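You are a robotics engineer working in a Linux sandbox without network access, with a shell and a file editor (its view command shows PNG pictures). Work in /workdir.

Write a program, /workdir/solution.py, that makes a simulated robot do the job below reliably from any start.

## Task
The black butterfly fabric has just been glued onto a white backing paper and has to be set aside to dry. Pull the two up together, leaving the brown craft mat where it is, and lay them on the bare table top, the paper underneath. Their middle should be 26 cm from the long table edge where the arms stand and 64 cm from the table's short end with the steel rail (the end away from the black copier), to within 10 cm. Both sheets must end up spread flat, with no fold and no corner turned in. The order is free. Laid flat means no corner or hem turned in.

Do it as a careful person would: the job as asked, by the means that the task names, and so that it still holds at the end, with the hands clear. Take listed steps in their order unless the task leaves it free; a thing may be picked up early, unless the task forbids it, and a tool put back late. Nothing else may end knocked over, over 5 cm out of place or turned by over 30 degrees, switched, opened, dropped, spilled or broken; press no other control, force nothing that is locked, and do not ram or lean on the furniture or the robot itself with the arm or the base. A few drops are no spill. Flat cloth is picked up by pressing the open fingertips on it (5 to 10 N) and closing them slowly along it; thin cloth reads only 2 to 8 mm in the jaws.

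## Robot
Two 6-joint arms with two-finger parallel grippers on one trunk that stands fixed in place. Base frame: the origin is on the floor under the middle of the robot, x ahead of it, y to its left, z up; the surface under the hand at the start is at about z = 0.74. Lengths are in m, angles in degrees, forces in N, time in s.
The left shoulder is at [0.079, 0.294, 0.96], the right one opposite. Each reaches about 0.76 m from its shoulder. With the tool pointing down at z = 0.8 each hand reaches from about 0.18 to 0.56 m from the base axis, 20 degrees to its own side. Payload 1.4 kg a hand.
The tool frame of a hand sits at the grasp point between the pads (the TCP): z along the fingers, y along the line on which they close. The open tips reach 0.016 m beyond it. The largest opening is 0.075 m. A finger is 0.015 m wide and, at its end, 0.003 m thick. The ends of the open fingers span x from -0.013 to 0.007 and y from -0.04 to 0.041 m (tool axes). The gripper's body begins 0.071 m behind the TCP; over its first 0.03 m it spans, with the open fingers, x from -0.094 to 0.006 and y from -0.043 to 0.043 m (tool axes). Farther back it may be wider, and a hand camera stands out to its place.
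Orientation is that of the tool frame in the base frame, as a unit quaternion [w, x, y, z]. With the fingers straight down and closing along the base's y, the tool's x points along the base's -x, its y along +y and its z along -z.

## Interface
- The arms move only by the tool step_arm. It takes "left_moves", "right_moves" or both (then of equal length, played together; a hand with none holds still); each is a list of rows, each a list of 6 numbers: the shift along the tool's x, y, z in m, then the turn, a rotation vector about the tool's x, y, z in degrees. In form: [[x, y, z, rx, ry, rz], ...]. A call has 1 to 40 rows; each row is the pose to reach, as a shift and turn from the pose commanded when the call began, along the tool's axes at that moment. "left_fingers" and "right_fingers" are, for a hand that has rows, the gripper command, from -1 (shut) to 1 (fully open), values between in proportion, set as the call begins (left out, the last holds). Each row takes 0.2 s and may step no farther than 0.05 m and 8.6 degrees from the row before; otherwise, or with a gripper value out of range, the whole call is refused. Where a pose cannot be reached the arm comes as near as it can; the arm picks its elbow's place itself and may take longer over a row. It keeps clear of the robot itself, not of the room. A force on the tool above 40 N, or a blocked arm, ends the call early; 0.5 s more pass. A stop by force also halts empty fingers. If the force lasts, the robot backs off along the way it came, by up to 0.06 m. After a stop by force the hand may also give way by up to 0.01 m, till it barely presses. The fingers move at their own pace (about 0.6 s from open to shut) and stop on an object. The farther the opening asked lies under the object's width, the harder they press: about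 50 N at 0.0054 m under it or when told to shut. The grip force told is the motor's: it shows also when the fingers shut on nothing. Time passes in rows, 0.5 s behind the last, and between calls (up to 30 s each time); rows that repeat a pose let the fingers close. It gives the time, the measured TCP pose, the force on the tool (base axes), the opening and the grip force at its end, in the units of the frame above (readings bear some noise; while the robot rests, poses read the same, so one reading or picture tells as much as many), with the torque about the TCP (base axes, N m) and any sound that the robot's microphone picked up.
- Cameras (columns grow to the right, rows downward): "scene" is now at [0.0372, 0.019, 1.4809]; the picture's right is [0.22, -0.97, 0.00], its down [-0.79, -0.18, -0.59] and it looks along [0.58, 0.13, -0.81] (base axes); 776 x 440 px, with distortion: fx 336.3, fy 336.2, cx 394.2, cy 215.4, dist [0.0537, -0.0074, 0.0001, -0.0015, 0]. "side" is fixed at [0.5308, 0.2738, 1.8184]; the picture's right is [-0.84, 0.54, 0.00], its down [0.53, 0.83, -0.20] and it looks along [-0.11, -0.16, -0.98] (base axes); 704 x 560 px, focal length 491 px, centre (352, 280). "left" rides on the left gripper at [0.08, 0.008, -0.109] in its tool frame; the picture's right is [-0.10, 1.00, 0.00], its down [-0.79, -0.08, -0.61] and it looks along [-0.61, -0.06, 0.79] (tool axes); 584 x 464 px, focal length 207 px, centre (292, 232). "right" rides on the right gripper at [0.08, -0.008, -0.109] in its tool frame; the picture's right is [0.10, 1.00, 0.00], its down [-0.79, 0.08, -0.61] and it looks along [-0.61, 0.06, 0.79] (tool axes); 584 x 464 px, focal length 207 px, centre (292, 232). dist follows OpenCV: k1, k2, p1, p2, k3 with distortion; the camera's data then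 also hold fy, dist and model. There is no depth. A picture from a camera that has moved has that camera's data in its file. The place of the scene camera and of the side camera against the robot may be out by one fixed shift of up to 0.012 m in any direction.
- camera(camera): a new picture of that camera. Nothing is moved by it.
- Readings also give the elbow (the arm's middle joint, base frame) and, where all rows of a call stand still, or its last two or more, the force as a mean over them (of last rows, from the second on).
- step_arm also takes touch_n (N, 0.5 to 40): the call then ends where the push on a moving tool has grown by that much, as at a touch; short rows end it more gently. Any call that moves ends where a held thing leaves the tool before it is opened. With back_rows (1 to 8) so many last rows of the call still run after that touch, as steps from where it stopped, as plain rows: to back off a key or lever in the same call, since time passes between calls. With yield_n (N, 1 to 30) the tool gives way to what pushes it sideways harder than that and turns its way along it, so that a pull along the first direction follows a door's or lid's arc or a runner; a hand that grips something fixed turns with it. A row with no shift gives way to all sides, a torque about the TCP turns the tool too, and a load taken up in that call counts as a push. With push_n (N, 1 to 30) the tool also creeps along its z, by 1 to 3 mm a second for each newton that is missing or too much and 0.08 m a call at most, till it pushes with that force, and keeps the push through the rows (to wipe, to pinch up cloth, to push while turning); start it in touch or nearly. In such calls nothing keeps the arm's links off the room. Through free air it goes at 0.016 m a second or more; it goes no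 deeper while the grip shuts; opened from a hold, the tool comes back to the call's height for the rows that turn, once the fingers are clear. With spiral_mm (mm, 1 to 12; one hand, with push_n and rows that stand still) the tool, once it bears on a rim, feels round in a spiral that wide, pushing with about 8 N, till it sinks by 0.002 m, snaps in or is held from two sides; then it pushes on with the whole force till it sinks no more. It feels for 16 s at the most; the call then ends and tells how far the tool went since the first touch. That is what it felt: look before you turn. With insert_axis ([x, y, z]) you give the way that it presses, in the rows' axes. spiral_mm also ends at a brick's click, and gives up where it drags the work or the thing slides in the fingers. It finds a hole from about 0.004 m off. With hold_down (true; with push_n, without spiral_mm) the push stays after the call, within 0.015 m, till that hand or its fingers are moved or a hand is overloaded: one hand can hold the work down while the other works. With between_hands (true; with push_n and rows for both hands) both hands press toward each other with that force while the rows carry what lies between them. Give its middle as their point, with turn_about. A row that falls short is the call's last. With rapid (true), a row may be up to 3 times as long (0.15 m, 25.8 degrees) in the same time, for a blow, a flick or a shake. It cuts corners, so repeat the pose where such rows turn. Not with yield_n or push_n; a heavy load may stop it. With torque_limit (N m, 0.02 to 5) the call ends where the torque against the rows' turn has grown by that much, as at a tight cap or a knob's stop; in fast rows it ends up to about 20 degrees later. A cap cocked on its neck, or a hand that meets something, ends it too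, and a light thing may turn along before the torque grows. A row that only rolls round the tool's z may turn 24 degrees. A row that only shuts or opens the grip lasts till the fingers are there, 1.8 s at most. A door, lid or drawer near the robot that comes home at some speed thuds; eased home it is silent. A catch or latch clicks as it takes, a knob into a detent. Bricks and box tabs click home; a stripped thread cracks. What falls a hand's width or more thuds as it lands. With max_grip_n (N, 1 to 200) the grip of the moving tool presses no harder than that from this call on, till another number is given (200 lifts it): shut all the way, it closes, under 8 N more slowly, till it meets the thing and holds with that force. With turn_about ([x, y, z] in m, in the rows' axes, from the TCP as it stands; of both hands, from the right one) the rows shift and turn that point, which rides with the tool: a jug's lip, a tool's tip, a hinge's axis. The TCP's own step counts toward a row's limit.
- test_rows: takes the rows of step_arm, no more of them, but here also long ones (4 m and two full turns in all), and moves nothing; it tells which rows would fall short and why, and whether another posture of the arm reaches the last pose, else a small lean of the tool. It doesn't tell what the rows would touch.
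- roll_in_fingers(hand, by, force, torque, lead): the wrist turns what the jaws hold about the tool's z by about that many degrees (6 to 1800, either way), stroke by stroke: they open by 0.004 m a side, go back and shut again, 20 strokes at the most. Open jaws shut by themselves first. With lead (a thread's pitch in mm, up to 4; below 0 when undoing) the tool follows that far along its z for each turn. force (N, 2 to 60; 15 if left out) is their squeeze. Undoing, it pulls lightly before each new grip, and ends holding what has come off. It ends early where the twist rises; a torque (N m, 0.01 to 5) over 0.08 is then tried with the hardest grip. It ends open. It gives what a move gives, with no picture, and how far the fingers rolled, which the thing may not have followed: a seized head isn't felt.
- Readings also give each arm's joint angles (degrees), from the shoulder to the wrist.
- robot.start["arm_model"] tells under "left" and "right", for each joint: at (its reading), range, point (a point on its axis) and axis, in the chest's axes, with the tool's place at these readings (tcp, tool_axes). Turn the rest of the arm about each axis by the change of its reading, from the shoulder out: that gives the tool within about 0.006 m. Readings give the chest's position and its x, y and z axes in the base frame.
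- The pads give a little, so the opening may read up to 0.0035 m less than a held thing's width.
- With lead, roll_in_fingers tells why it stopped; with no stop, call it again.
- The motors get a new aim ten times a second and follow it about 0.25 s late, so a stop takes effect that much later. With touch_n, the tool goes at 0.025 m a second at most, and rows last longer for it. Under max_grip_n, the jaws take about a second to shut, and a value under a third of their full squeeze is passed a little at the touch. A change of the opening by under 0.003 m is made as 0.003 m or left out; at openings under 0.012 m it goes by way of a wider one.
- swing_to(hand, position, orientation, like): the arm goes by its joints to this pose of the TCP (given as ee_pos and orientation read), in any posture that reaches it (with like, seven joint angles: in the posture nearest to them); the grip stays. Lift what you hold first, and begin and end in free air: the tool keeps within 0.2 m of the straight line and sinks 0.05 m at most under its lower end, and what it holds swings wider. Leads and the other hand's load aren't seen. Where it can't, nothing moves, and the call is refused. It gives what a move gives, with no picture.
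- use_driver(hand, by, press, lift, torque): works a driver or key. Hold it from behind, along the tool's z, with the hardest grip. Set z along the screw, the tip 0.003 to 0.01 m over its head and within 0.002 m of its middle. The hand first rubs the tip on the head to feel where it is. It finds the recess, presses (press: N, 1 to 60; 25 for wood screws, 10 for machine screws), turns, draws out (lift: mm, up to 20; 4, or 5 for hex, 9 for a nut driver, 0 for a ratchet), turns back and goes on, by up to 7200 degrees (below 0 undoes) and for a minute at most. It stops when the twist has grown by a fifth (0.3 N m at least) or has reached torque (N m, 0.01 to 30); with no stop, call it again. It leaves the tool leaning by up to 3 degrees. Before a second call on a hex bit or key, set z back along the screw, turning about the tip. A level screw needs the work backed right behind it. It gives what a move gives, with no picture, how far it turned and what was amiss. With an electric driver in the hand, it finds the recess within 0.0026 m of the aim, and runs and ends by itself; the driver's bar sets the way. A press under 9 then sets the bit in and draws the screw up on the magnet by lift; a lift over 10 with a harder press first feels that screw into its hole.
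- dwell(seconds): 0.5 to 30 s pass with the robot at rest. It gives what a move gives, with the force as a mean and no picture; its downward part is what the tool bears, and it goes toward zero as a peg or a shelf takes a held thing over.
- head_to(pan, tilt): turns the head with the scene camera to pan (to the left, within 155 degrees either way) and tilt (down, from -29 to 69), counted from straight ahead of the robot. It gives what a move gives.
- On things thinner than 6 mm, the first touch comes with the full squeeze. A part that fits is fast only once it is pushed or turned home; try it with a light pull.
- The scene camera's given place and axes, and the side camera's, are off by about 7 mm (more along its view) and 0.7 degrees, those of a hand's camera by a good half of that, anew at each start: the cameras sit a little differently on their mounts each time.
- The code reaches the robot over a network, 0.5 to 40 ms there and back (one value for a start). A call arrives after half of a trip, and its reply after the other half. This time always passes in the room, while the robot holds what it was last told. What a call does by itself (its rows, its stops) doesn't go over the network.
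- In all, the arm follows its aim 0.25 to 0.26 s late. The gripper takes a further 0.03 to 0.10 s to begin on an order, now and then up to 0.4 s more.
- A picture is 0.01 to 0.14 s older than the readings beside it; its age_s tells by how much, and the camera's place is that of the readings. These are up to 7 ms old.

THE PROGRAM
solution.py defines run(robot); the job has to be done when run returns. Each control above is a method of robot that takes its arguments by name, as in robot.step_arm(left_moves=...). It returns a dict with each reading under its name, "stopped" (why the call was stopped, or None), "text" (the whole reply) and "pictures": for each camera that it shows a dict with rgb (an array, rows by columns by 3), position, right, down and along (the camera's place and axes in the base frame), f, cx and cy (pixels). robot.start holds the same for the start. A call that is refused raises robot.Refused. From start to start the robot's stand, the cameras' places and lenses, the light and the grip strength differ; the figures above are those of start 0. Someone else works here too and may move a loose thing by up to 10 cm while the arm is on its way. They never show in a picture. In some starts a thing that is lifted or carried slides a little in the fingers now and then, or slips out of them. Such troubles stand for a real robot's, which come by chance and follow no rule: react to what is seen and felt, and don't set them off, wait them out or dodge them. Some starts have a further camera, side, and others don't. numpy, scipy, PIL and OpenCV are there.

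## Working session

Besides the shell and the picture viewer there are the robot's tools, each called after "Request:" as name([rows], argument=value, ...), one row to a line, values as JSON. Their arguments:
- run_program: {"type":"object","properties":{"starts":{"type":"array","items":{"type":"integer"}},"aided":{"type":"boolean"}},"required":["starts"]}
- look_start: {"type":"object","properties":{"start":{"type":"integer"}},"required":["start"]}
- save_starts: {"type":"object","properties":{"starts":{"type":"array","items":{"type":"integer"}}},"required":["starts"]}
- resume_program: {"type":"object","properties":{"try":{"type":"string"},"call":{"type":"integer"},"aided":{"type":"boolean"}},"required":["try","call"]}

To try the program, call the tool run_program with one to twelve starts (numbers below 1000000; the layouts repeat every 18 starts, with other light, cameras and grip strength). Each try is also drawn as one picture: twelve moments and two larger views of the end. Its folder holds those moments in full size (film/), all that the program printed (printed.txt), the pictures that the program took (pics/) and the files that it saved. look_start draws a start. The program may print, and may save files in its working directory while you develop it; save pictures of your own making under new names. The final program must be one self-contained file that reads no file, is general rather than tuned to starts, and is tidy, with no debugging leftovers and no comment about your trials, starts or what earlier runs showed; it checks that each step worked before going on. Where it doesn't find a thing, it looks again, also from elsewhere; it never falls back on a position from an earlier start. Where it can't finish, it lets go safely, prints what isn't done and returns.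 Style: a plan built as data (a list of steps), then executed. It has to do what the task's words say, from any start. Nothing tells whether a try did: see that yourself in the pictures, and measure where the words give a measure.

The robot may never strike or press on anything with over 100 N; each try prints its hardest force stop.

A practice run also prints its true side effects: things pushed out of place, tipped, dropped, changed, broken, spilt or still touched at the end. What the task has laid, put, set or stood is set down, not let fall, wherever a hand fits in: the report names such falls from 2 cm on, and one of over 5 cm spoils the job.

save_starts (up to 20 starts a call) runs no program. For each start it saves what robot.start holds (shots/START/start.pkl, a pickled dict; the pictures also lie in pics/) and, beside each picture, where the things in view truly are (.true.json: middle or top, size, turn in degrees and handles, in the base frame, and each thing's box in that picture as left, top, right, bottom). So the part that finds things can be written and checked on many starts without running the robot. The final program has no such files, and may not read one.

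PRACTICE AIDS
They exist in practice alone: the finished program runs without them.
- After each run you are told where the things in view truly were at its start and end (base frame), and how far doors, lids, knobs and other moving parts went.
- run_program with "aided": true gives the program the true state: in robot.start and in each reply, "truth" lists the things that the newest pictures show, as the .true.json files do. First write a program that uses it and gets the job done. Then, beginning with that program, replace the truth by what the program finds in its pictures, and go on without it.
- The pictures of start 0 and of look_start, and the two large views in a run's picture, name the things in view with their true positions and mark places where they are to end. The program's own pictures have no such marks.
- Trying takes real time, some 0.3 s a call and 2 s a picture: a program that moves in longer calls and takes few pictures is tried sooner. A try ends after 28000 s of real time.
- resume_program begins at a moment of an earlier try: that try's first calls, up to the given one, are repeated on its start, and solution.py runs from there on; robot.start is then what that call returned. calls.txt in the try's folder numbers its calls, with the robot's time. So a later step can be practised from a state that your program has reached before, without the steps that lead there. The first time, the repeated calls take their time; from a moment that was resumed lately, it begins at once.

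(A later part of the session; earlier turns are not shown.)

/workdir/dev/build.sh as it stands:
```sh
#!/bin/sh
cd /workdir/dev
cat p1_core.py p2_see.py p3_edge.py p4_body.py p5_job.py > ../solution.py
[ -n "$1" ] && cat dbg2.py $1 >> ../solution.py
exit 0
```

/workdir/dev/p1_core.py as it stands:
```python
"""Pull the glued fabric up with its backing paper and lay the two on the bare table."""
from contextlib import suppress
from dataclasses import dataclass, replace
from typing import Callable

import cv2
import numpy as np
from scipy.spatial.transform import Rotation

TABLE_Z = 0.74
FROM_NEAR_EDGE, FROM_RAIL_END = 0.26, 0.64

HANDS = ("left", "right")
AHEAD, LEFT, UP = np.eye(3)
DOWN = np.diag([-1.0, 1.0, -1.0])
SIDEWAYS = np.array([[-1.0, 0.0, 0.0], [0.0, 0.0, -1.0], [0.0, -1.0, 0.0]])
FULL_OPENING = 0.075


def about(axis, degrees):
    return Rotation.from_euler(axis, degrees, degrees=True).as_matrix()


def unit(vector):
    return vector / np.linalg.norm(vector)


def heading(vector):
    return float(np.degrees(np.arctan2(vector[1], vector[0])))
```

```bash
cd /workdir; cat dev/p3_edge.py dev/p4_body.py
```

```text
# ---------------------------------------------------------------- seeing the edge from the left hand

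def paleness(rgb):
    """High on white and on the table, low on black and on strong colours."""
    return np.log(rgb.min(-1) + 10.0)


def find_edge(shot, middle, along):
    """The sheets' straight left edge near a guessed one, as (contrast, a point on it, its direction)."""
    lengthwise, across = np.arange(-0.07, 0.08, 0.002), np.arange(-0.04, 0.04, 0.0005)
    found = []
    for turn in np.arange(-20.0, 20.1, 0.5):
        way = about("z", turn) @ along
        out = np.cross(UP, way)
        pale = paleness(sample(shot, middle + lengthwise[:, None, None] * way + across[None, :, None] * out))
        pale = cv2.morphologyEx(pale, cv2.MORPH_OPEN, np.ones((3, 9)))
        step = np.convolve(np.clip(pale[:, 6:] - pale[:, :-6], -0.5, 1.0).mean(0), np.ones(5) / 5, "same")
        found.append((float(step.max()), middle + across[3 + step.argmax()] * out, way))
    return max(found, key=lambda line: line[0])


def best_path(score, max_jump=3, bend_cost=0.02):
    """One column for each row, changing smoothly, with the highest total score."""
    jumps = np.arange(-max_jump, max_jump + 1)
    total, back = score[0], []
    for row in score[1:]:
        padded = np.pad(total, max_jump, constant_values=-np.inf)
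        options = np.array([padded[max_jump + j:len(padded) - max_jump + j] - bend_cost * j * j for j in jumps])
        back.append(jumps[options.argmax(0)])
        total = options.max(0) + row
    path = [int(total.argmax())]
    for jump in back[::-1]:
        path.append(path[-1] + jump[path[-1]])
    return np.array(path[::-1])


def find_hump(shot, middle, along):
    """Trace the paper's white edge over the line on which it lay flat: the place under the crest, and its height."""
    lengthwise, heights = np.arange(-0.06, 0.075, 0.001), np.arange(-0.008, 0.026, 0.0005)
    pale = blur(paleness(sample(shot, middle + lengthwise[:, None, None] * along + heights[None, :, None] * UP)), 0.7)
    above, below = np.roll(pale, -4, 1), np.roll(pale, 4, 1)
    score = np.clip(pale - above, 0, 0.8) + 2 * np.clip(pale - np.maximum(above, below), 0, 0.4)
    outlines = np.clip(pale[:, :-3] - pale[:, 3:] - 0.45, 0, 0.4)
    score -= 0.8 * np.pad(outlines.cumsum(1), ((0, 0), (5, 0)))[:, :-2]
    score[:, :4] = score[:, -4:] = -1
    trace = np.convolve(np.pad(heights[best_path(score)], 4, "edge"), np.ones(9) / 9, "valid")
    floor = np.percentile(trace, 15)
    rise = trace - floor
    peak = np.argmax(rise * np.exp(-(lengthwise / 0.08) ** 2))
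    stretch = np.cumsum(rise < 0.6 * rise[peak])
    ray = middle + lengthwise[stretch == stretch[peak]].mean() * along + floor * UP - shot["position"]
    return shot["position"] + ray * (middle[2] - shot["position"][2]) / ray[2], float(rise[peak])


def lens_error(shot, pose, width):
    """How far the left camera sits from its given place, in tool axes, judged by where it sees the lower fingertip."""
    y, z = width / 2 + np.arange(-0.012, 0.014, 0.0005), np.arange(0.03, -0.012, -0.0005)
    plane = np.stack(np.broadcast_arrays(toe(width)[0], y[None, :], z[:, None]), -1)
    grey = brightness(sample(shot, pose[0] + plane @ pose[1].T))
    dark = grey < 0.5 * (np.percentile(grey, 5) + np.median(grey[:, y > width / 2]))
    labels = cv2.connectedComponents(dark.astype(np.uint8))[1]
    at_root = labels[-1, dark[-1] & (y > width / 2 - 0.003)]
    if len(at_root) == 0:
        return np.zeros(3)
    rows, columns = np.nonzero(labels == np.bincount(at_root).argmax())
    error = np.array([0.0, width / 2 + 0.0012 - y[columns[rows <= rows.min() + 3]].mean(), 0.016 - z[rows.min()]])
    return error if np.linalg.norm(error) < 0.012 else np.zeros(3)


# ---------------------------------------------------------------- moving the hands

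class Setback(Exception):
    """A step did not do what it was meant to."""


def opening(width):
    return float(np.clip(2 * width / FULL_OPENING - 1, -1, 1))


def offset(start, goal):
    """A pose, given as (position, axes), as shift and turn in the tool axes of another."""
    turn = Rotation.from_matrix(start[1].T @ goal[1]).as_rotvec(degrees=True)
    return np.r_[start[1].T @ (goal[0] - start[0]), turn]


def shifted(pose, shift):
    return pose[0] + shift, pose[1]


def rows_needed(start, goal, stride):
    step = offset(start, goal)
    return int(np.ceil(max(1, np.linalg.norm(step[:3]) / stride, np.linalg.norm(step[3:]) / 7.5)))


def between(start, goal, count):
    turn = Rotation.from_matrix(start[1].T @ goal[1]).as_rotvec()
    return [(start[0] + share * (goal[0] - start[0]), start[1] @ Rotation.from_rotvec(share * turn).as_matrix())
            for share in np.arange(1, count + 1) / count]


def pointing(hand, point, least_tilt=0.0):
    """Fingers down at a point, leaning outward as far as the reach calls for."""
    radius = (point - ARM_BASES[hand])[:2]
    tilt = np.clip((np.linalg.norm(radius) - 0.46) / 0.0036, least_tilt, 42)
    return about("z", heading(radius)) @ about("y", -tilt) @ DOWN


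def scooping(yaw, pitch):
    """The left hand pointing right, forward by yaw and down by pitch, one finger over the other."""
    return about("z", yaw) @ about("x", pitch) @ SIDEWAYS


def carrying(yaw, slope):
    """The left hand with its pads in the plane of sheets that are turned by yaw and slope down to the right."""
    return about("z", yaw) @ about("x", slope) @ about("z", SKEW) @ SIDEWAYS


def toe(width):
    """The corner of the left hand's lower fingertip that its camera sees, in its tool frame."""
    return np.array([0.006, width / 2 + 0.003, 0.016])


class Body:
    """The robot, moved by poses in the base frame. The arms are springs: an aim beyond a surface presses on it."""

    def __init__(self, robot):
        self.robot = robot
        self.now = dict(robot.start)
        self.aim = {hand: self.pose(hand) for hand in HANDS}

    def pose(self, hand):
        w, x, y, z = self.now[hand + "_orientation"]
        return np.array(self.now[hand + "_ee_pos"], float), Rotation.from_quat([x, y, z, w]).as_matrix()

    def width(self, hand):
        return self.now[hand + "_grip_width"]

    def toe(self):
        position, axes = self.pose("left")
        return position + axes @ toe(self.width("left"))

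    def play(self, paths, hold=0, **options):
        for first in range(0, max(map(len, paths.values())), 32):
            part = {hand: path[first:first + 32] for hand, path in paths.items()}
            for hand, path in part.items():
                options[hand + "_moves"] = [offset(self.aim[hand], pose).tolist() for pose in path + path[-1:] * hold]
            try:
                self.now.update(self.robot.step_arm(**options))
            except self.robot.Refused as refusal:
                raise Setback(f"a move was refused ({refusal})") from refusal
            for hand, path in part.items():
                self.aim[hand] = self.pose(hand) if self.now["stopped"] else path[-1]
            if self.now["stopped"]:
                raise Setback(f"a move was stopped ({self.now['stopped']})")

    def command(self, goals, stride=0.04, **options):
        """Take the aims of the hands straight to these poses."""
        count = max(rows_needed(self.aim[hand], goal, stride) for hand, goal in goals.items())
        self.play({hand: between(self.aim[hand], goal, count) for hand, goal in goals.items()}, **options)

    def move(self, goals, **options):
        """Take free hands to these poses, making up for what they trail their aims by."""
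        self.aim.update({hand: self.pose(hand) for hand in goals})
        self.command(goals, **options)

    def follow(self, hand, poses, stride=0.04, **options):
        path = [self.pose(hand)]
        self.aim[hand] = path[0]
        for pose in poses:
            path += between(path[-1], pose, rows_needed(path[-1], pose, stride))
        self.play({hand: path[1:]}, **options)

    def set_fingers(self, hand, width, hold=2):
        self.command({hand: self.aim[hand]}, hold=hold, **{hand + "_fingers": opening(width)})

    def unload(self, hands):
        """Stop pressing, without sliding."""
        self.command({hand: self.pose(hand) for hand in hands}, stride=0.02)

    def picture(self, camera):
        shot = self.robot.camera(camera=camera)["pictures"][camera]
        return {**shot, "position": np.array(shot["position"], float)}
```

```bash
cd /workdir; cat dev/p5_job.py
```

```text
# ---------------------------------------------------------------- the job

WORK_AREA = Patch(np.array([0.55, 0.05, TABLE_Z]), AHEAD, 0.8, 1.4)
WORK_VIEWS = [(0, 58), (-15, 54), (15, 54), (0, 66)]
END_VIEWS = [(30, 50), (45, 42), (15, 46)]
ARM_BASES = {"left": np.array([0.06, 0.3, 0.0]), "right": np.array([0.06, -0.3, 0.0])}
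PARKED = {"left": (np.array([0.13, 0.55, 1.0]), about("z", 30) @ DOWN), "right": (np.array([0.2, -0.5, 1.0]), DOWN)}

SKEW, SCOOP_PITCH, SCOOP_OPENING = 20.0, 30.0, 0.04
SQUEEZE, BITE = 0.009, 0.015
FARTHEST_RELEASE = 0.54
# The gripped edge on its way between lying and hanging sheets: its height, their slope there, the part of its way across.
DRAPE = [(0.05, 41, 0.0), (0.12, 53, 0.115), (0.2, 60, 0.3), (0.26, 60, 0.46), (0.3, 60, 0.65), (0.325, 60, 0.88),
         (0.355, 60, 1.0)]
LIFTING_TRIES, PASSES = 4, 7


class Job:
    def __init__(self, robot):
        self.robot, self.body = robot, Body(robot)
        self.shot = self.pattern = self.sheets = self.mat = self.first_mat = self.spot = self.goal = None
        self.level = self.lens_error = self.crest = self.edge_way = self.grip_offset = None
        self.lifting = self.carrying = self.lifted = self.laid = False
        self.lifting_tries = 0

    # -- looking

    def view(self, pan, tilt):
        self.robot.head_to(pan=pan, tilt=tilt)
        return self.body.picture("scene")

    def park(self):
        self.body.move(PARKED, stride=0.048)

    def find_spot(self, near, away):
        """The place that the task names, measured from the table's near edge and its end on the left."""
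        left = np.cross(UP, away)
        for view in END_VIEWS:
            sharpness, end, _ = find_step(self.view(*view), near + 0.4 * away + 0.6 * left, -left, 0.35, 0.35, [0])
            if sharpness > 0.1:
                return near + FROM_NEAR_EDGE * away + ((end - near) @ left - FROM_RAIL_END) * left
        raise Setback("the table's end is not to be seen")

    def survey(self):
        self.park()
        for view in WORK_VIEWS:
            shot = self.view(*view)
            sheets = self.pattern.locate(shot) if self.pattern else find_fabric(shot)
            mat = find_mat(shot)
            sharpness, near, away = find_step(shot, np.array([0.3, 0.3, TABLE_Z]), AHEAD, 0.3, 0.2,
                                              np.arange(-15, 15.1, 0.5))
            if sheets and mat and sharpness > 0.15:
                break
        else:
            raise Setback("the fabric, the mat or the table's edge is not to be seen")
        self.spot = self.find_spot(near, away)
        self.robot.head_to(pan=view[0], tilt=view[1])
        self.shot, self.sheets, self.mat, self.first_mat = shot, sheets, mat, self.first_mat or mat
        self.pattern = self.pattern or Print(shot, sheets)
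        self.goal = roomiest_place(shot, replace(sheets, middle=self.spot, away=away), mat, sheets)
        room_for_hand = (self.goal.left_edge - sheets.left_edge) @ self.goal.left > 0.15
        self.lifting = room_for_hand and not self.laid and self.lifting_tries < LIFTING_TRIES

    def find_sheets(self):
        """Find the sheets anew, and tell how far they are from where they were last seen."""
        self.shot = self.body.picture("scene")
        found = self.pattern.locate(self.shot)
        if found is None:
            raise Setback("the fabric is not to be seen")
        moved, self.sheets = np.linalg.norm(found.left_edge - self.sheets.left_edge), found
        return moved

    def confirm_sheets(self):
        if self.find_sheets() > 0.012:
            raise Setback("the sheets have been moved")

    # -- sliding

    def mat_hold(self, shift):
        """A free place on the mat, best just right of the sheets, that they don't pass over."""
        points = self.mat.grid(0.004).reshape(-1, 3)
        room = np.min([-self.mat.outside(points), np.full(len(points), 0.03)]
                      + [self.sheets.outside(points - share * shift) for share in (0, 0.5, 1)], 0)
        best = self.sheets.at(0.0, -self.sheets.width / 2 - 0.035)
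        return points[np.argmax(room - 0.03 * np.linalg.norm(points - best, axis=1))]

    def slide(self, shift):
        """Draw the sheets along under the shut left fingertips; where these bear on the mat, the right ones hold it."""
        body, sheets, way = self.body, self.sheets, unit(shift)
        lead = min((sheets.depth / 2 - 0.04) / max(abs(way @ sheets.away), 1e-3),
                   (sheets.width / 2 - 0.037) / max(abs(way @ sheets.left), 1e-3))
        points = {"left": sheets.middle + lead * way}
        if self.mat.outside(points["left"]) < 0.02:
            points["right"] = self.mat_hold(shift)
        poses = {hand: (point, pointing(hand, point, 18 if hand == "left" else 0)) for hand, point in points.items()}
        body.move({hand: shifted(pose, 0.07 * UP) for hand, pose in poses.items()}, stride=0.048,
                  **{hand + "_fingers": -1 for hand in poses})
        self.confirm_sheets()
        body.move({hand: shifted(pose, 0.027 * UP) for hand, pose in poses.items()})
        pressing = {"left": 0.006 * unit((ARM_BASES["left"] - points["left"]) * [1, 1, 0]) - 0.028 * UP,
                    "right": -0.045 * UP}
        body.command({hand: shifted(body.aim[hand], pressing[hand]) for hand in poses}, stride=0.012, hold=1)
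        body.command({"left": shifted(body.aim["left"], shift + 0.012 * way)}, stride=0.015, hold=1)
        body.unload(poses)
        body.command({hand: shifted(body.aim[hand], 0.06 * UP) for hand in poses})

    def edge_to_go(self):
        """How far the sheets' left edge is short of lying well out on the bare table."""
        return 0.075 - (self.sheets.left_edge - self.mat.left_edge) @ self.mat.left

    def bring_edge_out(self):
        if self.edge_to_go() > 0.03:
            self.slide(self.edge_to_go() * self.goal.left)
            self.find_sheets()
        if self.edge_to_go() > 0.03:
            raise Setback("the sheets' edge is still on the mat")

    # -- taking hold

    def scoop(self, point):
        axes = scooping(heading(self.sheets.away) + SKEW, SCOOP_PITCH)
        return point - axes @ toe(SCOOP_OPENING), axes

    def at_edge(self, height):
        """The left hand's lower finger beside the edge and the open right fingers over the fabric, at a height."""
        sheets = self.sheets
        axes = about("z", heading(sheets.away)) @ about("x", 30) @ about("z", 90) @ DOWN
        return {"left": self.scoop(sheets.left_edge + 0.05 * sheets.left + height * UP),
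                "right": (sheets.left_edge - 0.05 * sheets.left + (height + 0.015) * UP, axes)}

    def go_to_edge(self):
        body = self.body
        self.lifting_tries += 1
        body.move({"left": shifted(self.at_edge(0.085)["left"], [-0.02, 0.04, 0.0]),
                   "right": (self.sheets.middle + [-0.02, -0.15, 0.13], about("z", 45) @ DOWN)},
                  left_fingers=opening(SCOOP_OPENING), right_fingers=1, stride=0.048)
        body.move(self.at_edge(0.045), stride=0.048)
        self.confirm_sheets()
        self.lens_error = lens_error(body.picture("left"), body.pose("left"), body.width("left"))
        body.move(self.at_edge(0.016), hold=1)

    def rest_finger_on_table(self):
        body = self.body
        body.command({"left": self.at_edge(-0.006)["left"]}, stride=0.012, hold=1)
        for _ in range(6):
            if body.pose("left")[0][2] - body.aim["left"][0][2] > 0.008:
                body.command({"left": shifted(body.pose("left"), -0.003 * UP)})
                self.level = body.toe()[2]
                return
            body.command({"left": shifted(body.aim["left"], -0.005 * UP)}, hold=1)
        raise Setback("the left finger does not meet the table")

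    def press_on_fabric(self):
        # The arm gives outward under load; aiming inward as well keeps the fingertips in their place.
        body, deeper = self.body, np.array([-0.22, -0.38, -1.0])
        body.command({"right": shifted(body.aim["right"], 0.048 * deeper - 0.012 * UP)}, stride=0.012, hold=2)
        for _ in range(3):
            if body.now["right_ft_force"][2] < 11.5:
                body.command({"right": shifted(body.aim["right"], 0.008 * deeper)}, hold=2)
        if body.now["right_ft_force"][2] < 6:
            raise Setback("the right fingertips don't bear on the fabric")
        self.even_out_fingertips()

    def even_out_fingertips(self):
        """Roll the right hand until both of its fingertips bear alike."""
        body, gain, last = self.body, 5.0, 0.0
        for _ in range(7):
            axis = unit(np.cross(UP, body.pose("right")[1][:, 1]))
            torque = float(np.dot(body.now["right_ft_torque"], axis))
            if abs(torque) < 0.07:
                return
            gain, last = gain * (0.6 if torque * last < 0 else 1), torque
            roll = Rotation.from_rotvec(axis * gain * np.clip(torque, -0.4, 0.4), degrees=True).as_matrix()
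            body.command({"right": (body.aim["right"][0], roll @ body.aim["right"][1])}, hold=2)

    def hand_view(self):
        shot = self.body.picture("left")
        return {**shot, "position": shot["position"] + self.body.pose("left")[1] @ self.lens_error}

    def raise_hump(self):
        """Shut the pressing fingers by a little, so that the sheets arch between them without a crease."""
        body, sheets = self.body, self.sheets
        guess = sheets.at((body.pose("right")[0] - sheets.middle) @ sheets.away, sheets.width / 2 + 0.01)
        contrast, edge, self.edge_way = find_edge(self.hand_view(), np.r_[guess[:2], self.level], sheets.away)
        if contrast < 0.25:
            raise Setback("the left hand does not see the edge")
        for squeeze, enough in ((SQUEEZE, 0.0085), (SQUEEZE + 0.0035, 0.007)):
            body.set_fingers("right", FULL_OPENING - squeeze)
            self.crest, height = find_hump(self.hand_view(), edge, self.edge_way)
            if height >= enough:
                return
        raise Setback("the edge did not arch")

    def toe_offset(self):
        """Where the lower fingertip is against the middle of the hump's mouth: (along the edge, into the mouth)."""
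        tip = self.body.toe() + 0.008 * self.sheets.away - self.crest
        return tip @ self.sheets.away, -tip @ self.sheets.left

    def toe_to(self, depth):
        point = self.crest - 0.008 * self.sheets.away - depth * self.sheets.left
        self.body.move({"left": self.scoop(point)}, stride=0.008, hold=1)

    def slip_finger_under(self):
        self.toe_to(-0.022)
        for depth in (-0.015, -0.009):
            self.toe_to(depth)
            crest, height = find_hump(self.hand_view(), self.crest, self.edge_way)
            if height > 0.005 and np.linalg.norm(crest - self.crest) < 0.025:
                self.crest = crest
        for _ in range(5):
            self.toe_to(-0.005)
            if abs(self.toe_offset()[0]) < 0.003:
                break
        for depth in (0.004, BITE, BITE, BITE):
            if self.toe_offset()[1] < BITE - 0.003:
                self.toe_to(depth)
        if self.toe_offset()[1] < BITE / 2:
            raise Setback("the finger did not get under the edge")

    def check_hold(self, complaint):
        self.carrying = self.body.width("left") > 0.0006
        if not self.carrying:
            raise Setback(complaint)

    def grip_edge(self):
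        body, sheets = self.body, self.sheets
        body.unload(["right"])
        body.command({"right": shifted(body.aim["right"], 0.05 * UP - 0.02 * sheets.left)}, stride=0.03)
        body.move({"right": (sheets.middle + [-0.12, -0.2, 0.2], about("z", 45) @ DOWN)}, stride=0.048)
        body.set_fingers("left", 0.0, hold=4)
        self.check_hold("the fingers shut on nothing")
        self.grip_offset = np.clip((body.pose("left")[0] - sheets.middle) @ sheets.away - 0.005, -0.03, 0.03)

    # -- moving the sheets

    def drape(self, low, yaw):
        """The left hand's poses from over a point where the sheets lie up to where they hang clear of the table."""
        high = np.array([min(low[0], 0.44), self.goal.at(0.0, -self.goal.width / 2 - 0.025)[1]])
        return [(np.r_[low[:2] + part * (high - low[:2]), self.level + height], carrying(yaw, slope))
                for height, slope, part in DRAPE]

    def pull_up(self):
        self.body.follow("left", self.drape(self.body.pose("left")[0], heading(self.sheets.away)), stride=0.03)
        self.check_hold("the sheets slipped out")
        self.lifted = True

    def lay_down(self):
        low = self.goal.at(self.grip_offset, self.goal.width / 2 - 0.018)
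        low[0] = min(low[0], FARTHEST_RELEASE)
        height = self.body.pose("left")[0][2]
        path = self.drape(low, heading(self.goal.away))
        self.body.follow("left", [pose for pose in path[:0:-1] if pose[0][2] < height - 0.01] + path[:1],
                         stride=0.03, hold=1)
        self.check_hold("the sheets slipped out")

    def let_go(self):
        """Open a little, lower the edge on the lower finger, and draw that out with the hand steep."""
        body, gap = self.body, 0.018
        self.carrying = False
        body.set_fingers("left", gap)
        under = np.r_[body.toe()[:2], self.level]
        for shift, pitch, stride in (([-0.004, 0.010, 0.008], 46, 0.012), ([-0.025, 0.036, 0.018], 60, 0.012),
                                     ([-0.06, 0.045, 0.10], 60, 0.04)):
            axes = scooping(35, pitch)
            body.move({"left": (under + shift - axes @ toe(gap), axes)}, stride=stride)
        self.laid = True

    # -- finishing

    def misplaced(self):
        sheets, error = self.sheets, self.goal.middle - self.sheets.middle
        corners = sheets.at(np.array([-1, 1]) * sheets.depth / 2, -sheets.width / 2)
        on_mat = self.mat.outside(corners).min() < 0.005 and error @ self.goal.left > 0.01
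        return on_mat or abs(error @ self.goal.left) > 0.03 or np.linalg.norm(self.spot - sheets.middle) > 0.07

    def put_right(self):
        self.park()
        self.find_sheets()
        for _ in range(3):
            if self.misplaced():
                self.slide(self.goal.middle - self.sheets.middle)
                self.park()
                self.find_sheets()

    def report(self):
        mat = find_mat(self.shot)
        distance = np.linalg.norm(self.spot - self.sheets.middle)
        faults = [text for failed, text in (
            (not self.lifted, "the sheets were only slid, not pulled up"),
            (distance > 0.09, "the sheets are not at their place"),
            (self.pattern.corner_match(self.shot, self.sheets) < 0.4, "a corner does not seem to lie flat"),
            (mat is None or np.linalg.norm(mat.middle - self.first_mat.middle) > 0.04, "the mat is not where it was"),
        ) if failed]
        print("Not done: " + "; ".join(faults) if faults else f"Done: the sheets lie {100 * distance:.0f} cm from the spot.")

    def back_off(self):
        """Set down what is held and take both hands out of the way, whatever was going on."""
        body = self.body
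        moves = [self.lay_down, self.let_go] if self.carrying and body.width("left") > 0.0006 else [
            lambda: body.unload(HANDS),
            lambda: body.move({"left": shifted(body.pose("left"), [-0.01, 0.025, 0.012]),
                               "right": shifted(body.pose("right"), 0.03 * UP)}, stride=0.015),
            lambda: body.move({hand: (np.maximum(body.pose(hand)[0], 0.88 * UP - LEFT), body.pose(hand)[1])
                               for hand in HANDS})]
        for move in moves + [self.park]:
            with suppress(Setback):
                move()
        self.carrying = False


@dataclass
class Step:
    what: str
    action: Callable
    part_of_lifting: bool = False


PLAN = [
    Step("look over the table", Job.survey),
    Step("draw the sheets' left edge out onto the bare table", Job.bring_edge_out, True),
    Step("bring both hands to that edge", Job.go_to_edge, True),
    Step("rest the left hand's lower finger beside it", Job.rest_finger_on_table, True),
    Step("press the right fingertips on the fabric", Job.press_on_fabric, True),
    Step("arch the edge", Job.raise_hump, True),
    Step("slip the finger under both sheets", Job.slip_finger_under, True),
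    Step("grip them", Job.grip_edge, True),
    Step("pull them up", Job.pull_up, True),
    Step("lay them down", Job.lay_down, True),
    Step("let go", Job.let_go, True),
    Step("put their place right", Job.put_right),
    Step("check the result", Job.report),
]


def run(robot):
    job = Job(robot)
    for _ in range(PASSES):
        try:
            for step in PLAN:
                if job.lifting or not step.part_of_lifting:
                    step.action(job)
            return
        except Setback as why:
            print(f"Could not {step.what}: {why}.")
            job.back_off()
    print("Not done: the sheets could not be " + ("checked at their place." if job.laid else "laid at their place."))
```

```bash
cd /workdir; cat dev/v16.py dev/dbg2.py dev/summ.py dev/grid2.py dev/fake2.py; ls runs; ls runs/* | tail -30
```

```text
def setup(k,robot):
    AFTER.update(slip_finger_under=['left'],grip_edge=['left'],pull_up=['scene'],lay_down=['scene'])
    say('start',k)


# ======== development wrapper (not part of the final program)
import json,sys
from PIL import Image
STARTS={0: [0.3462, 0.1913, 0.308, -0.1279], 1: [0.3102, 0.1216, 0.2963, -0.1532], 2: [0.3117, 0.1158, 0.3587, -0.1635], 3: [0.3076, 0.1282, 0.3219, -0.0856], 4: [0.2518, 0.1014, 0.2883, -0.1674], 5: [0.3406, 0.1983, 0.3048, -0.1282], 6: [0.3368, 0.2046, 0.2664, -0.0712], 7: [0.3201, 0.0916, 0.3478, -0.1849], 8: [0.3539, 0.1766, 0.3601, -0.1622], 9: [0.3606, 0.1568, 0.2626, -0.0698], 10: [0.2533, 0.0993, 0.3516, -0.1774], 11: [0.2933, 0.1588, 0.2604, -0.0792], 12: [0.3566, 0.1711, 0.3597, -0.1598], 13: [0.2542, 0.096, 0.3344, -0.2075], 14: [0.3113, 0.1171, 0.3017, -0.1413], 15: [0.308, 0.1261, 0.3196, -0.0926], 16: [0.3629, 0.1574, 0.3452, -0.1933], 17: [0.3087, 0.1294, 0.3207, -0.0929]}
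def which(robot):
    p=np.array(list(robot.start['left_ee_pos'][:2])+list(robot.start['right_ee_pos'][:2]))
    return min(STARTS,key=lambda k:np.linalg.norm(np.array(STARTS[k])-p))
LOG=open('log.txt','w'); TAG=['']; COUNT=[0]; JOB=[None]
def say(*a): print(*a,file=LOG,flush=True)
def truth(tag,rep):
    for th in rep.get('truth') or []:
        if th['name']=='backing paper': say('  T',tag,th['centre'],str(th['own_corners']).replace(', ',','),'top',th['top_z'],'open',th['lies_open'])
_play=Body.play
def play(self,paths,**o):
    try: _play(self,paths,**o)
    finally:
        t=f"{TAG[0]} t={self.now['time_s']}"
        for h in paths:
            p,R=self.pose(h)
            t+=f" {h[0].upper()} p={p.round(4).tolist()} aim-p={(self.aim[h][0]-p).round(3).tolist()} z={R[:,2].round(2).tolist()} F={self.now[h+'_ft_force']} M={self.now[h+'_ft_torque']} w={self.width(h)}"+(f" toe={self.toe().round(4).tolist()}" if h=='left' else '')
        say(t.replace(', ',','),self.now['stopped'] or '')
Body.play=play
def picture(self,camera,tag=None):
    rep=self.robot.camera(camera=camera); shot=rep['pictures'][camera]; name=f'x{COUNT[0]:02d}_{tag or TAG[0]}_{camera}'; COUNT[0]+=1
    Image.fromarray(shot['rgb']).save(name+'.png')
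    j=JOB[0]; extra={k:getattr(j,k,None) for k in ('level','lens_error','crest','edge_way')}
    if j.sheets is not None: extra.update(edge=j.sheets.left_edge,away=j.sheets.away)
    json.dump({k:(v.tolist() if hasattr(v,'tolist') else v) for k,v in {**shot,**extra,**{k:v for k,v in self.now.items() if k.startswith(('left_','right_'))},'truth':rep.get('truth')}.items() if k!='rgb'},open(name+'.json','w'))
    truth(name,rep)
    return {**shot,'position':np.array(shot['position'],float)}
Body.picture=picture
AFTER={}
def wrap(name):
    f=getattr(Job,name)
    def g(self,*a,**k):
        JOB[0]=self; TAG[0]=name
        try: return f(self,*a,**k)
        except Setback as why: say('SETBACK',name,why); raise
        finally:
            for cam in AFTER.get(name,()):
                try: self.body.picture(cam,'after-'+name)
                except self.robot.Refused: pass
    g.__name__=name; setattr(Job,name,g)
def tell(name,what):
    f=getattr(Job,name)
    def g(self,*a,**k):
        r=f(self,*a,**k); say('  >',name,what(self,r)); return r
    g.__name__=name; setattr(Job,name,g)
def fmt(p): return f'{p.middle[:2].round(3)} {heading(p.away):.1f} {p.depth:.3f}x{p.width:.3f}'
tell('survey',lambda j,r:f'sheets {fmt(j.sheets)} mat {fmt(j.mat)} spot {j.spot.round(3)} goal {fmt(j.goal)}')
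tell('find_sheets',lambda j,r:f'{fmt(j.sheets)} moved {r:.3f}')
_fh=find_hump
def find_hump(shot,m,w):
    r=_fh(shot,m,w); j=JOB[0]; say('  > see_hump crest',r[0].round(4),'h',round(r[1],4),'toe',j.body.toe().round(4),'right',j.body.pose('right')[0].round(4),'shift',j.lens_error.round(4)); return r
_fe=find_edge
def find_edge(shot,m,w):
    r=_fe(shot,m,w); say('  > edge',round(r[0],2),r[1].round(4),round(heading(r[2]),1)); return r
tell('toe_to',lambda j,r:f'offset {(np.array(j.toe_offset())*1000).round(1)} z {(j.body.toe()[2]-j.level)*1000:.1f}')
tell('report',lambda j,r:f'corner {j.pattern.corner_match(j.shot,j.sheets):.2f}')
_run=run
def run(robot):
    setup(which(robot),robot)
    for st in PLAN:
        n=st.action.__name__; wrap(n); st.action=getattr(Job,n)
    wrap('back_off')
    _run(robot)
import sys,glob,re,numpy as np
for d in sorted(glob.glob(f'/workdir/runs/{sys.argv[1]}_start*'),key=lambda d:int(d.split('start')[1])):
    if len(sys.argv)>2 and d.split('start')[1] not in sys.argv[2:]: continue
    out=[]
    for l in open(d+'/log.txt'):
        if l.startswith('start'): out.append(l.strip())
        elif l.startswith('  T'):
            t=l.split()[1]; C=np.array(eval(re.search(r'\[\[.*\]\]',l).group(0))); top=round((float(l.split('top')[1].split()[0])-.74)*1000)
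            n=t[4:].rsplit('_',1)[0].replace('after-','^')
            if n.startswith(('survey','bring')): continue
            e=C[0]-C[1]; m=(C[0]+C[1])/2
            out.append(f"{n[:6]}:{top}"+(f"[{round((C[0,2]-.74)*1000)},{round((C[1,2]-.74)*1000)}]" if C[:2,2].max()>0.7415 else '')+(f"@({C.mean(0)[0]:.3f},{C.mean(0)[1]:.3f},{np.degrees(np.arctan2(e[1],e[0])):.0f})" if n[:4] in('^set','set_','chec','^lay','^pul','sett') else ''))
        elif 'see_hump' in l: out.append('<h%.0f>'%(1000*float(l.split(' h ')[1].split()[0])))
        elif l.startswith('SETBACK'): out.append('!!'+l.strip()[8:])
        elif l.startswith('grip_edge') and ' L ' in l: w=l.split('w=')[1].split()[0]; out+=['w='+w] if float(w)<0.01 else []
    print(d.split('/')[-1],' '.join(out))
import sys,glob
from PIL import Image, ImageDraw
import numpy as np
run=sys.argv[1]; starts=sys.argv[2].split(','); tags=sys.argv[3].split(','); box=tuple(map(int,sys.argv[4].split(','))); W=int(sys.argv[5]); cam=sys.argv[6] if len(sys.argv)>6 else 'left'
rot=cam=='left'
H=int(W*((box[3]-box[1])/(box[2]-box[0]))**(-1 if rot else 1))
M=Image.new('RGB',(len(tags)*W,len(starts)*H))
for r,s in enumerate(starts):
    for c,t in enumerate(tags):
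        t,_,i=t.partition(':')
        f=sorted(glob.glob(f'runs/{run}_start{s}/x??_{t}*_{cam}.png'))
        if not f: continue
        im=Image.open(f[min(int(i or -1),len(f)-1)]).convert('RGB').crop(box)
        if rot: im=im.transpose(Image.ROTATE_270)
        im=Image.fromarray((255*(np.array(im.resize((W,H),Image.LANCZOS))/255.)**0.7).astype(np.uint8))
        ImageDraw.Draw(im).text((4,4),f'{s} {t}',fill=(255,0,255)); M.paste(im,(c*W,r*H))
M.save('/tmp/m.png')
"""Dry run: a kinematic stand-in that checks row limits and reach, replaying old pictures."""
import sys,os,importlib.util,glob,json,cv2,numpy as np
sys.path.insert(0,'/workdir/dev')
from fake import Fake
def load(f):
    c=json.load(open(f[:-4]+'.json')); c.pop('truth',None); c['rgb']=cv2.imread(f)[...,::-1].copy(); return c
class F2(Fake):
    def __init__(s,k): super().__init__(k); s.k=k; s.stage='clear'; s.pan=0
    def head_to(s,pan,tilt): s.pan=pan; return s.now
    def camera(s,camera):
        tag='end' if s.pan>20 else s.stage
        return dict(pictures={camera:load(glob.glob(f'/workdir/runs/014_start{s.k}/x*_{tag if camera=="scene" else "aim"}_{camera}.png')[0])})
    def step_arm(s,**k):
        r=super().step_arm(**k); z=r['left_ee_pos']
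        if 0.73<z[2]<0.768 and abs(r['left_grip_width']-0.04)<0.002: r['left_ee_pos']=[z[0],z[1],0.768]
        if s.stage=='clear' and z[2]<0.76 and z[1]>0: s.stage='slid'
        if s.stage=='slid' and z[2]<0.8 and z[1]>0.33: s.stage='final'
        return r
os.makedirs('/tmp/fake',exist_ok=True); os.chdir('/tmp/fake')
for k in sys.argv[1:]:
    spec=importlib.util.spec_from_file_location('sol','/workdir/solution.py'); m=importlib.util.module_from_spec(spec); sys.modules['sol']=m; spec.loader.exec_module(m)
    m.find_hump=lambda shot,mid,e,*a:(mid,0.012); m.find_edge=lambda shot,mid,e:(1,mid,e)
    f=F2(int(k)); m.run(f); print(k,'time',round(f.t,1))
002_start0
003_start0
004_start0
005_start0
006_start0
007_start0
008_start0
009_start0
010_start0
011_start12
011_start3
011_start6
011_start9
012_start0
012_start12
012_start15
012_start3
012_start6
012_start9
013_start0
013_start12
013_start15
013_start3
013_start6
013_start9
014_start0
014_start1
014_start2
014_start4
014_start5
014_start9
015_start0
015_start1
015_start2
015_start3
015_start4
015_start5
015_start7
015_start8
016_start0
016_start1
016_start10
016_start11
016_start15
016_start2
016_start5
016_start7
x00_survey_scene.json
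x00_survey_scene.png
x01_survey_scene.json
x01_survey_scene.png
x02_bring_edge_out_scene.json
x02_bring_edge_out_scene.png
x03_bring_edge_out_scene.json
x03_bring_edge_out_scene.png
x04_go_to_edge_scene.json
x04_go_to_edge_scene.png
x05_go_to_edge_left.json
x05_go_to_edge_left.png
x06_raise_hump_left.json
x06_raise_hump_left.png
x07_raise_hump_left.json
x07_raise_hump_left.png
x08_slip_finger_under_left.json
x08_slip_finger_under_left.png
x09_slip_finger_under_left.json
x09_slip_finger_under_left.png
x10_after-slip_finger_under_left.json
x10_after-slip_finger_under_left.png
x11_after-grip_edge_left.json
x11_after-grip_edge_left.png
x12_after-pull_up_scene.json
x12_after-pull_up_scene.png
x13_after-lay_down_scene.json
x13_after-lay_down_scene.png
x14_put_right_scene.json
x14_put_right_scene.png
```

```bash
cd /workdir; sed -i 's/^def carrying(yaw, slope)/def holding(yaw, slope)/' dev/p4_body.py; sed -i 's/carrying(yaw, slope))/holding(yaw, slope))/' dev/p5_job.py; sed -i 's/^def lens_error(/def find_lens_error(/' dev/p3_edge.py; sed -i 's/self.lens_error = lens_error(/self.lens_error = find_lens_error(/' dev/p5_job.py; dev/build.sh; awk 'length>120{print FILENAME": "FNR": "length}' solution.py; python -m pyflakes solution.py 2>&1 | head; python dev/fake2.py 0 1 2; cat runs/016_start0/log.txt | cut -c1-260 | sed -n 18,75p
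```

```text
solution.py: 430: 122
solution.py: 712: 125
python3.13: No module named pyflakes
Done: the sheets lie 2 cm from the spot.
0 time 50.8
Done: the sheets lie 2 cm from the spot.
1 time 51.8
Done: the sheets lie 4 cm from the spot.
2 time 51.4
  T x04_go_to_edge_scene [0.427, -0.065, 0.74] [[0.594,0.099,0.74],[0.281,0.118,0.74],[0.259,-0.229,0.74],[0.573,-0.248,0.74]] top 0.74 open 1.0
  > find_sheets [ 0.421 -0.063] -3.8 0.309x0.337 moved 0.000
  T x05_go_to_edge_left [0.427, -0.065, 0.74] [[0.594,0.099,0.74],[0.281,0.118,0.74],[0.259,-0.229,0.74],[0.573,-0.248,0.74]] top 0.74 open 1.0
go_to_edge t=25.2 L p=[0.4389,0.159,0.7825] aim-p=[0.002,0.0,0.001] z=[0.24,-0.83,-0.5] F=[-3.0,0.1,1.6] M=[-0.03,-0.01,0.0] w=0.04 toe=[0.4335,0.155,0.7546] R p=[0.4297,0.0567,0.771] aim-p=[-0.001,-0.001,0.0] z=[0.03,0.5,-0.87] F=[-3.7,-2.6,1.8] M=[-0.07,-0.0
rest_finger_on_table t=26.3 L p=[0.4408,0.1593,0.7731] aim-p=[-0.0,-0.0,-0.011] z=[0.24,-0.85,-0.48] F=[-6.9,1.4,8.9] M=[0.18,-0.05,0.06] w=0.0398 toe=[0.4354,0.1544,0.7455] 
rest_finger_on_table t=27.0 L p=[0.4441,0.1596,0.7751] aim-p=[-0.003,-0.0,-0.005] z=[0.24,-0.85,-0.47] F=[-3.9,-0.6,3.2] M=[-0.05,0.01,-0.04] w=0.04 toe=[0.4388,0.1547,0.7474] 
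press_on_fabric t=29.1 R p=[0.4348,0.0699,0.7599] aim-p=[-0.016,-0.033,-0.049] z=[0.05,0.62,-0.79] F=[1.3,-0.3,14.3] M=[-0.08,0.6,0.15] w=0.075 
press_on_fabric t=30.2 R p=[0.4351,0.0696,0.7589] aim-p=[-0.017,-0.032,-0.048] z=[0.03,0.61,-0.79] F=[-5.7,-4.5,12.5] M=[0.02,0.41,-0.06] w=0.075 
press_on_fabric t=31.4 R p=[0.4389,0.0699,0.759] aim-p=[-0.021,-0.033,-0.048] z=[0.02,0.62,-0.79] F=[-5.3,-3.2,13.5] M=[-0.03,-0.09,-0.09] w=0.075 
press_on_fabric t=32.5 R p=[0.439,0.0699,0.759] aim-p=[-0.021,-0.033,-0.048] z=[0.02,0.61,-0.79] F=[-3.6,-2.7,13.8] M=[-0.08,-0.04,-0.05] w=0.075 
  T x06_raise_hump_left [0.431, -0.049, 0.74] [[0.604,0.108,0.74],[0.292,0.14,0.74],[0.257,-0.206,0.74],[0.569,-0.238,0.74]] top 0.74 open 1.0
  > edge 0.9 [0.4437 0.1226 0.7474] -12.3
raise_hump t=34.1 R p=[0.4392,0.0704,0.7591] aim-p=[-0.021,-0.033,-0.048] z=[0.02,0.62,-0.79] F=[-1.5,-1.2,12.5] M=[-0.09,0.24,-0.02] w=0.0654 
  T x07_raise_hump_left [0.432, -0.048, 0.742] [[0.602,0.11,0.74],[0.297,0.142,0.74],[0.257,-0.204,0.74],[0.57,-0.237,0.74]] top 0.752 open 1.0
  > see_hump crest [0.4437 0.1254 0.7474] h 0.0116 toe [0.4385 0.1544 0.7468] right [0.4392 0.0704 0.7591] shift [ 0.      0.0063 -0.0005]
slip_finger_under t=35.2 L p=[0.4447,0.1558,0.7736] aim-p=[-0.002,-0.004,0.002] z=[0.25,-0.84,-0.48] F=[3.6,3.8,0.5] M=[0.1,0.05,-0.03] w=0.0398 toe=[0.4396,0.1511,0.7459] 
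  > toe_to offset [  2.2 -25.4] z -1.5
slip_finger_under t=36.3 L p=[0.4448,0.1483,0.7737] aim-p=[-0.003,-0.003,0.002] z=[0.25,-0.82,-0.51] F=[2.3,6.0,2.5] M=[0.11,-0.01,-0.03] w=0.0399 toe=[0.4399,0.1447,0.7457] 
  > toe_to offset [  2.9 -19.1] z -1.6
  T x08_slip_finger_under_left [0.432, -0.048, 0.742] [[0.602,0.11,0.74],[0.297,0.142,0.74],[0.257,-0.204,0.74],[0.57,-0.237,0.74]] top 0.752 open 1.0
  > see_hump crest [0.443  0.1243 0.7474] h 0.0107 toe [0.4399 0.1447 0.7457] right [0.4392 0.0704 0.759 ] shift [ 0.      0.0063 -0.0005]
slip_finger_under t=37.6 L p=[0.4393,0.1344,0.7737] aim-p=[0.001,0.003,0.002] z=[0.23,-0.83,-0.51] F=[1.4,0.9,0.7] M=[0.07,0.05,0.0] w=0.0399 toe=[0.4341,0.1307,0.7458] 
  > toe_to offset [-1.3 -5.8] z -1.6
  T x09_slip_finger_under_left [0.432, -0.048, 0.742] [[0.602,0.11,0.74],[0.297,0.142,0.74],[0.257,-0.204,0.74],[0.57,-0.237,0.74]] top 0.752 open 1.0
  > see_hump crest [0.4429 0.1247 0.7474] h 0.0107 toe [0.4341 0.1307 0.7458] right [0.4392 0.0705 0.7589] shift [ 0.      0.0063 -0.0005]
slip_finger_under t=38.8 L p=[0.4382,0.1323,0.7739] aim-p=[0.002,0.002,0.001] z=[0.24,-0.83,-0.5] F=[1.1,1.6,0.9] M=[0.05,0.02,0.0] w=0.04 toe=[0.4329,0.1285,0.746] 
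  > toe_to offset [-2.3 -3.1] z -1.4
slip_finger_under t=39.7 L p=[0.4382,0.1234,0.7754] aim-p=[0.002,0.002,-0.0] z=[0.24,-0.84,-0.5] F=[-0.1,0.1,1.4] M=[-0.02,0.02,-0.03] w=0.04 toe=[0.4331,0.1194,0.7475] 
  > toe_to offset [-1.4  5.9] z 0.1
slip_finger_under t=40.8 L p=[0.4378,0.1147,0.7743] aim-p=[0.001,-0.001,0.001] z=[0.24,-0.83,-0.5] F=[0.7,1.2,0.2] M=[-0.02,0.03,-0.01] w=0.04 toe=[0.4325,0.1109,0.7464] 
  > toe_to offset [-1.4 14.5] z -1.0
  T x10_after-slip_finger_under_left [0.432, -0.048, 0.742] [[0.602,0.11,0.74],[0.297,0.142,0.74],[0.257,-0.204,0.74],[0.57,-0.236,0.74]] top 0.757 open 1.0
grip_edge t=42.3 R p=[0.4397,0.0743,0.7619] aim-p=[-0.001,-0.004,-0.003] z=[0.02,0.63,-0.78] F=[-6.0,-4.8,1.3] M=[0.04,-0.06,-0.03] w=0.065 
grip_edge t=43.2 R p=[0.4367,0.0536,0.7993] aim-p=[0.001,-0.003,0.01] z=[0.02,0.61,-0.79] F=[3.1,3.3,-1.4] M=[-0.02,-0.12,-0.06] w=0.065 
grip_edge t=45.4 R p=[0.3037,-0.2634,0.9434] aim-p=[-0.003,0.001,-0.003] z=[-0.0,0.01,-1.0] F=[5.7,2.4,2.2] M=[0.08,0.0,0.09] w=0.065 
grip_edge t=47.1 L p=[0.4374,0.1146,0.7741] aim-p=[0.002,-0.0,0.001] z=[0.24,-0.83,-0.51] F=[-0.4,0.1,0.2] M=[0.0,-0.04,0.0] w=0.0017 toe=[0.4349,0.1015,0.7627] 
  T x11_after-grip_edge_left [0.433, -0.049, 0.743] [[0.607,0.106,0.756],[0.297,0.135,0.775],[0.258,-0.204,0.74],[0.57,-0.238,0.74]] top 0.777 open 1.0
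pull_up t=51.2 L p=[0.4362,0.0674,1.1029] aim-p=[0.001,-0.0,-0.001] z=[0.31,-0.5,-0.81] F=[-7.0,2.9,-6.0] M=[-0.09,-0.08,-0.06] w=0.0017 toe=[0.4357,0.0621,1.0862] 
  T x12_after-pull_up_scene [0.444, 0.055, 0.934] [[0.604,0.067,1.103],[0.291,0.073,1.109],[0.289,0.066,0.762],[0.593,0.054,0.757]] top 1.109 open 0.1
lay_down t=55.7 L p=[0.5035,0.4107,0.7992] aim-p=[-0.0,0.0,-0.002] z=[0.34,-0.7,-0.63] F=[-0.8,-0.3,0.4] M=[0.08,0.0,0.01] w=0.0017 toe=[0.5033,0.4006,0.7849] 
  T x13_after-lay_down_scene [0.507, 0.254, 0.747] [[0.669,0.417,0.777],[0.357,0.419,0.798],[0.346,0.086,0.74],[0.659,0.078,0.74]] top 0.799 open 0.98
let_go t=57.2 L p=[0.5028,0.4103,0.7999] aim-p=[0.0,0.001,-0.003] z=[0.34,-0.7,-0.63] F=[-4.6,-4.3,0.9] M=[0.1,0.01,0.01] w=0.0177 toe=[0.5025,0.4055,0.7797] 
let_go t=58.6 L p=[0.5012,0.4187,0.7678] aim-p=[0.001,0.002,0.007] z=[0.39,-0.59,-0.71] F=[0.0,0.1,-1.4] M=[-0.01,-0.1,-0.05] w=0.0177 toe=[0.4976,0.4127,0.7482] 
let_go t=59.7 L p=[0.4823,0.4446,0.7828] aim-p=[0.001,-0.002,0.002] z=[0.29,-0.4,-0.87] F=[7.7,4.9,-2.8] M=[-0.01,-0.08,-0.02] w=0.0177 toe=[0.476,0.443,0.763] 
let_go t=60.8 L p=[0.4508,0.451,0.8687] aim-p=[-0.002,0.001,-0.001] z=[0.29,-0.4,-0.87] F=[7.0,5.2,-0.8] M=[0.09,0.02,0.06] w=0.0177 toe=[0.4447,0.4496,0.8489] 
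put_right t=62.9 L p=[0.1311,0.553,1.0009] aim-p=[-0.001,-0.003,-0.001] z=[0.01,-0.0,-1.0] F=[1.3,2.3,0.5] M=[0.01,-0.03,0.04] w=0.0177 toe=[0.1201,0.5602,0.9848] R p=[0.1976,-0.4998,0.9995] aim-p=[0.002,-0.0,0.0] z=[0.01,-0.01,-1.0] F=[-2.1,2.9,-3.3] M=[-0.06
  T x14_put_right_scene [0.507, 0.253, 0.741] [[0.667,0.424,0.742],[0.354,0.43,0.744],[0.346,0.083,0.74],[0.66,0.076,0.74]] top 0.755 open 1.0
  > find_sheets [0.504 0.259] -1.7 0.309x0.337 moved 0.331
  > report corner 0.89
```

```bash
cd /workdir; python - <<'E'
p='dev/p5_job.py'; s=open(p).read()
s=s.replace("# The gripped edge on its way between lying and hanging sheets: its height, their slope there, the part of its way across.\n",
"# The gripped edge between lying and hanging sheets: its height, their slope there, the part of its way across.\n")
s=s.replace("""        print("Not done: " + "; ".join(faults) if faults else f"Done: the sheets lie {100 * distance:.0f} cm from the spot.")
""","""        print(f"Not done: {'; '.join(faults)}." if faults else f"Done, {100 * distance:.0f} cm from the spot.")
""")
open(p,'w').write(s)
E
dev/build.sh; awk 'length>120{print FILENAME": "FNR": "length}' solution.py; python dev/fake2.py 0; grep -n "open(" solution.py; cp solution.py dev/sol_A.py
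```

```text
Done, 2 cm from the spot.
0 time 50.8
```

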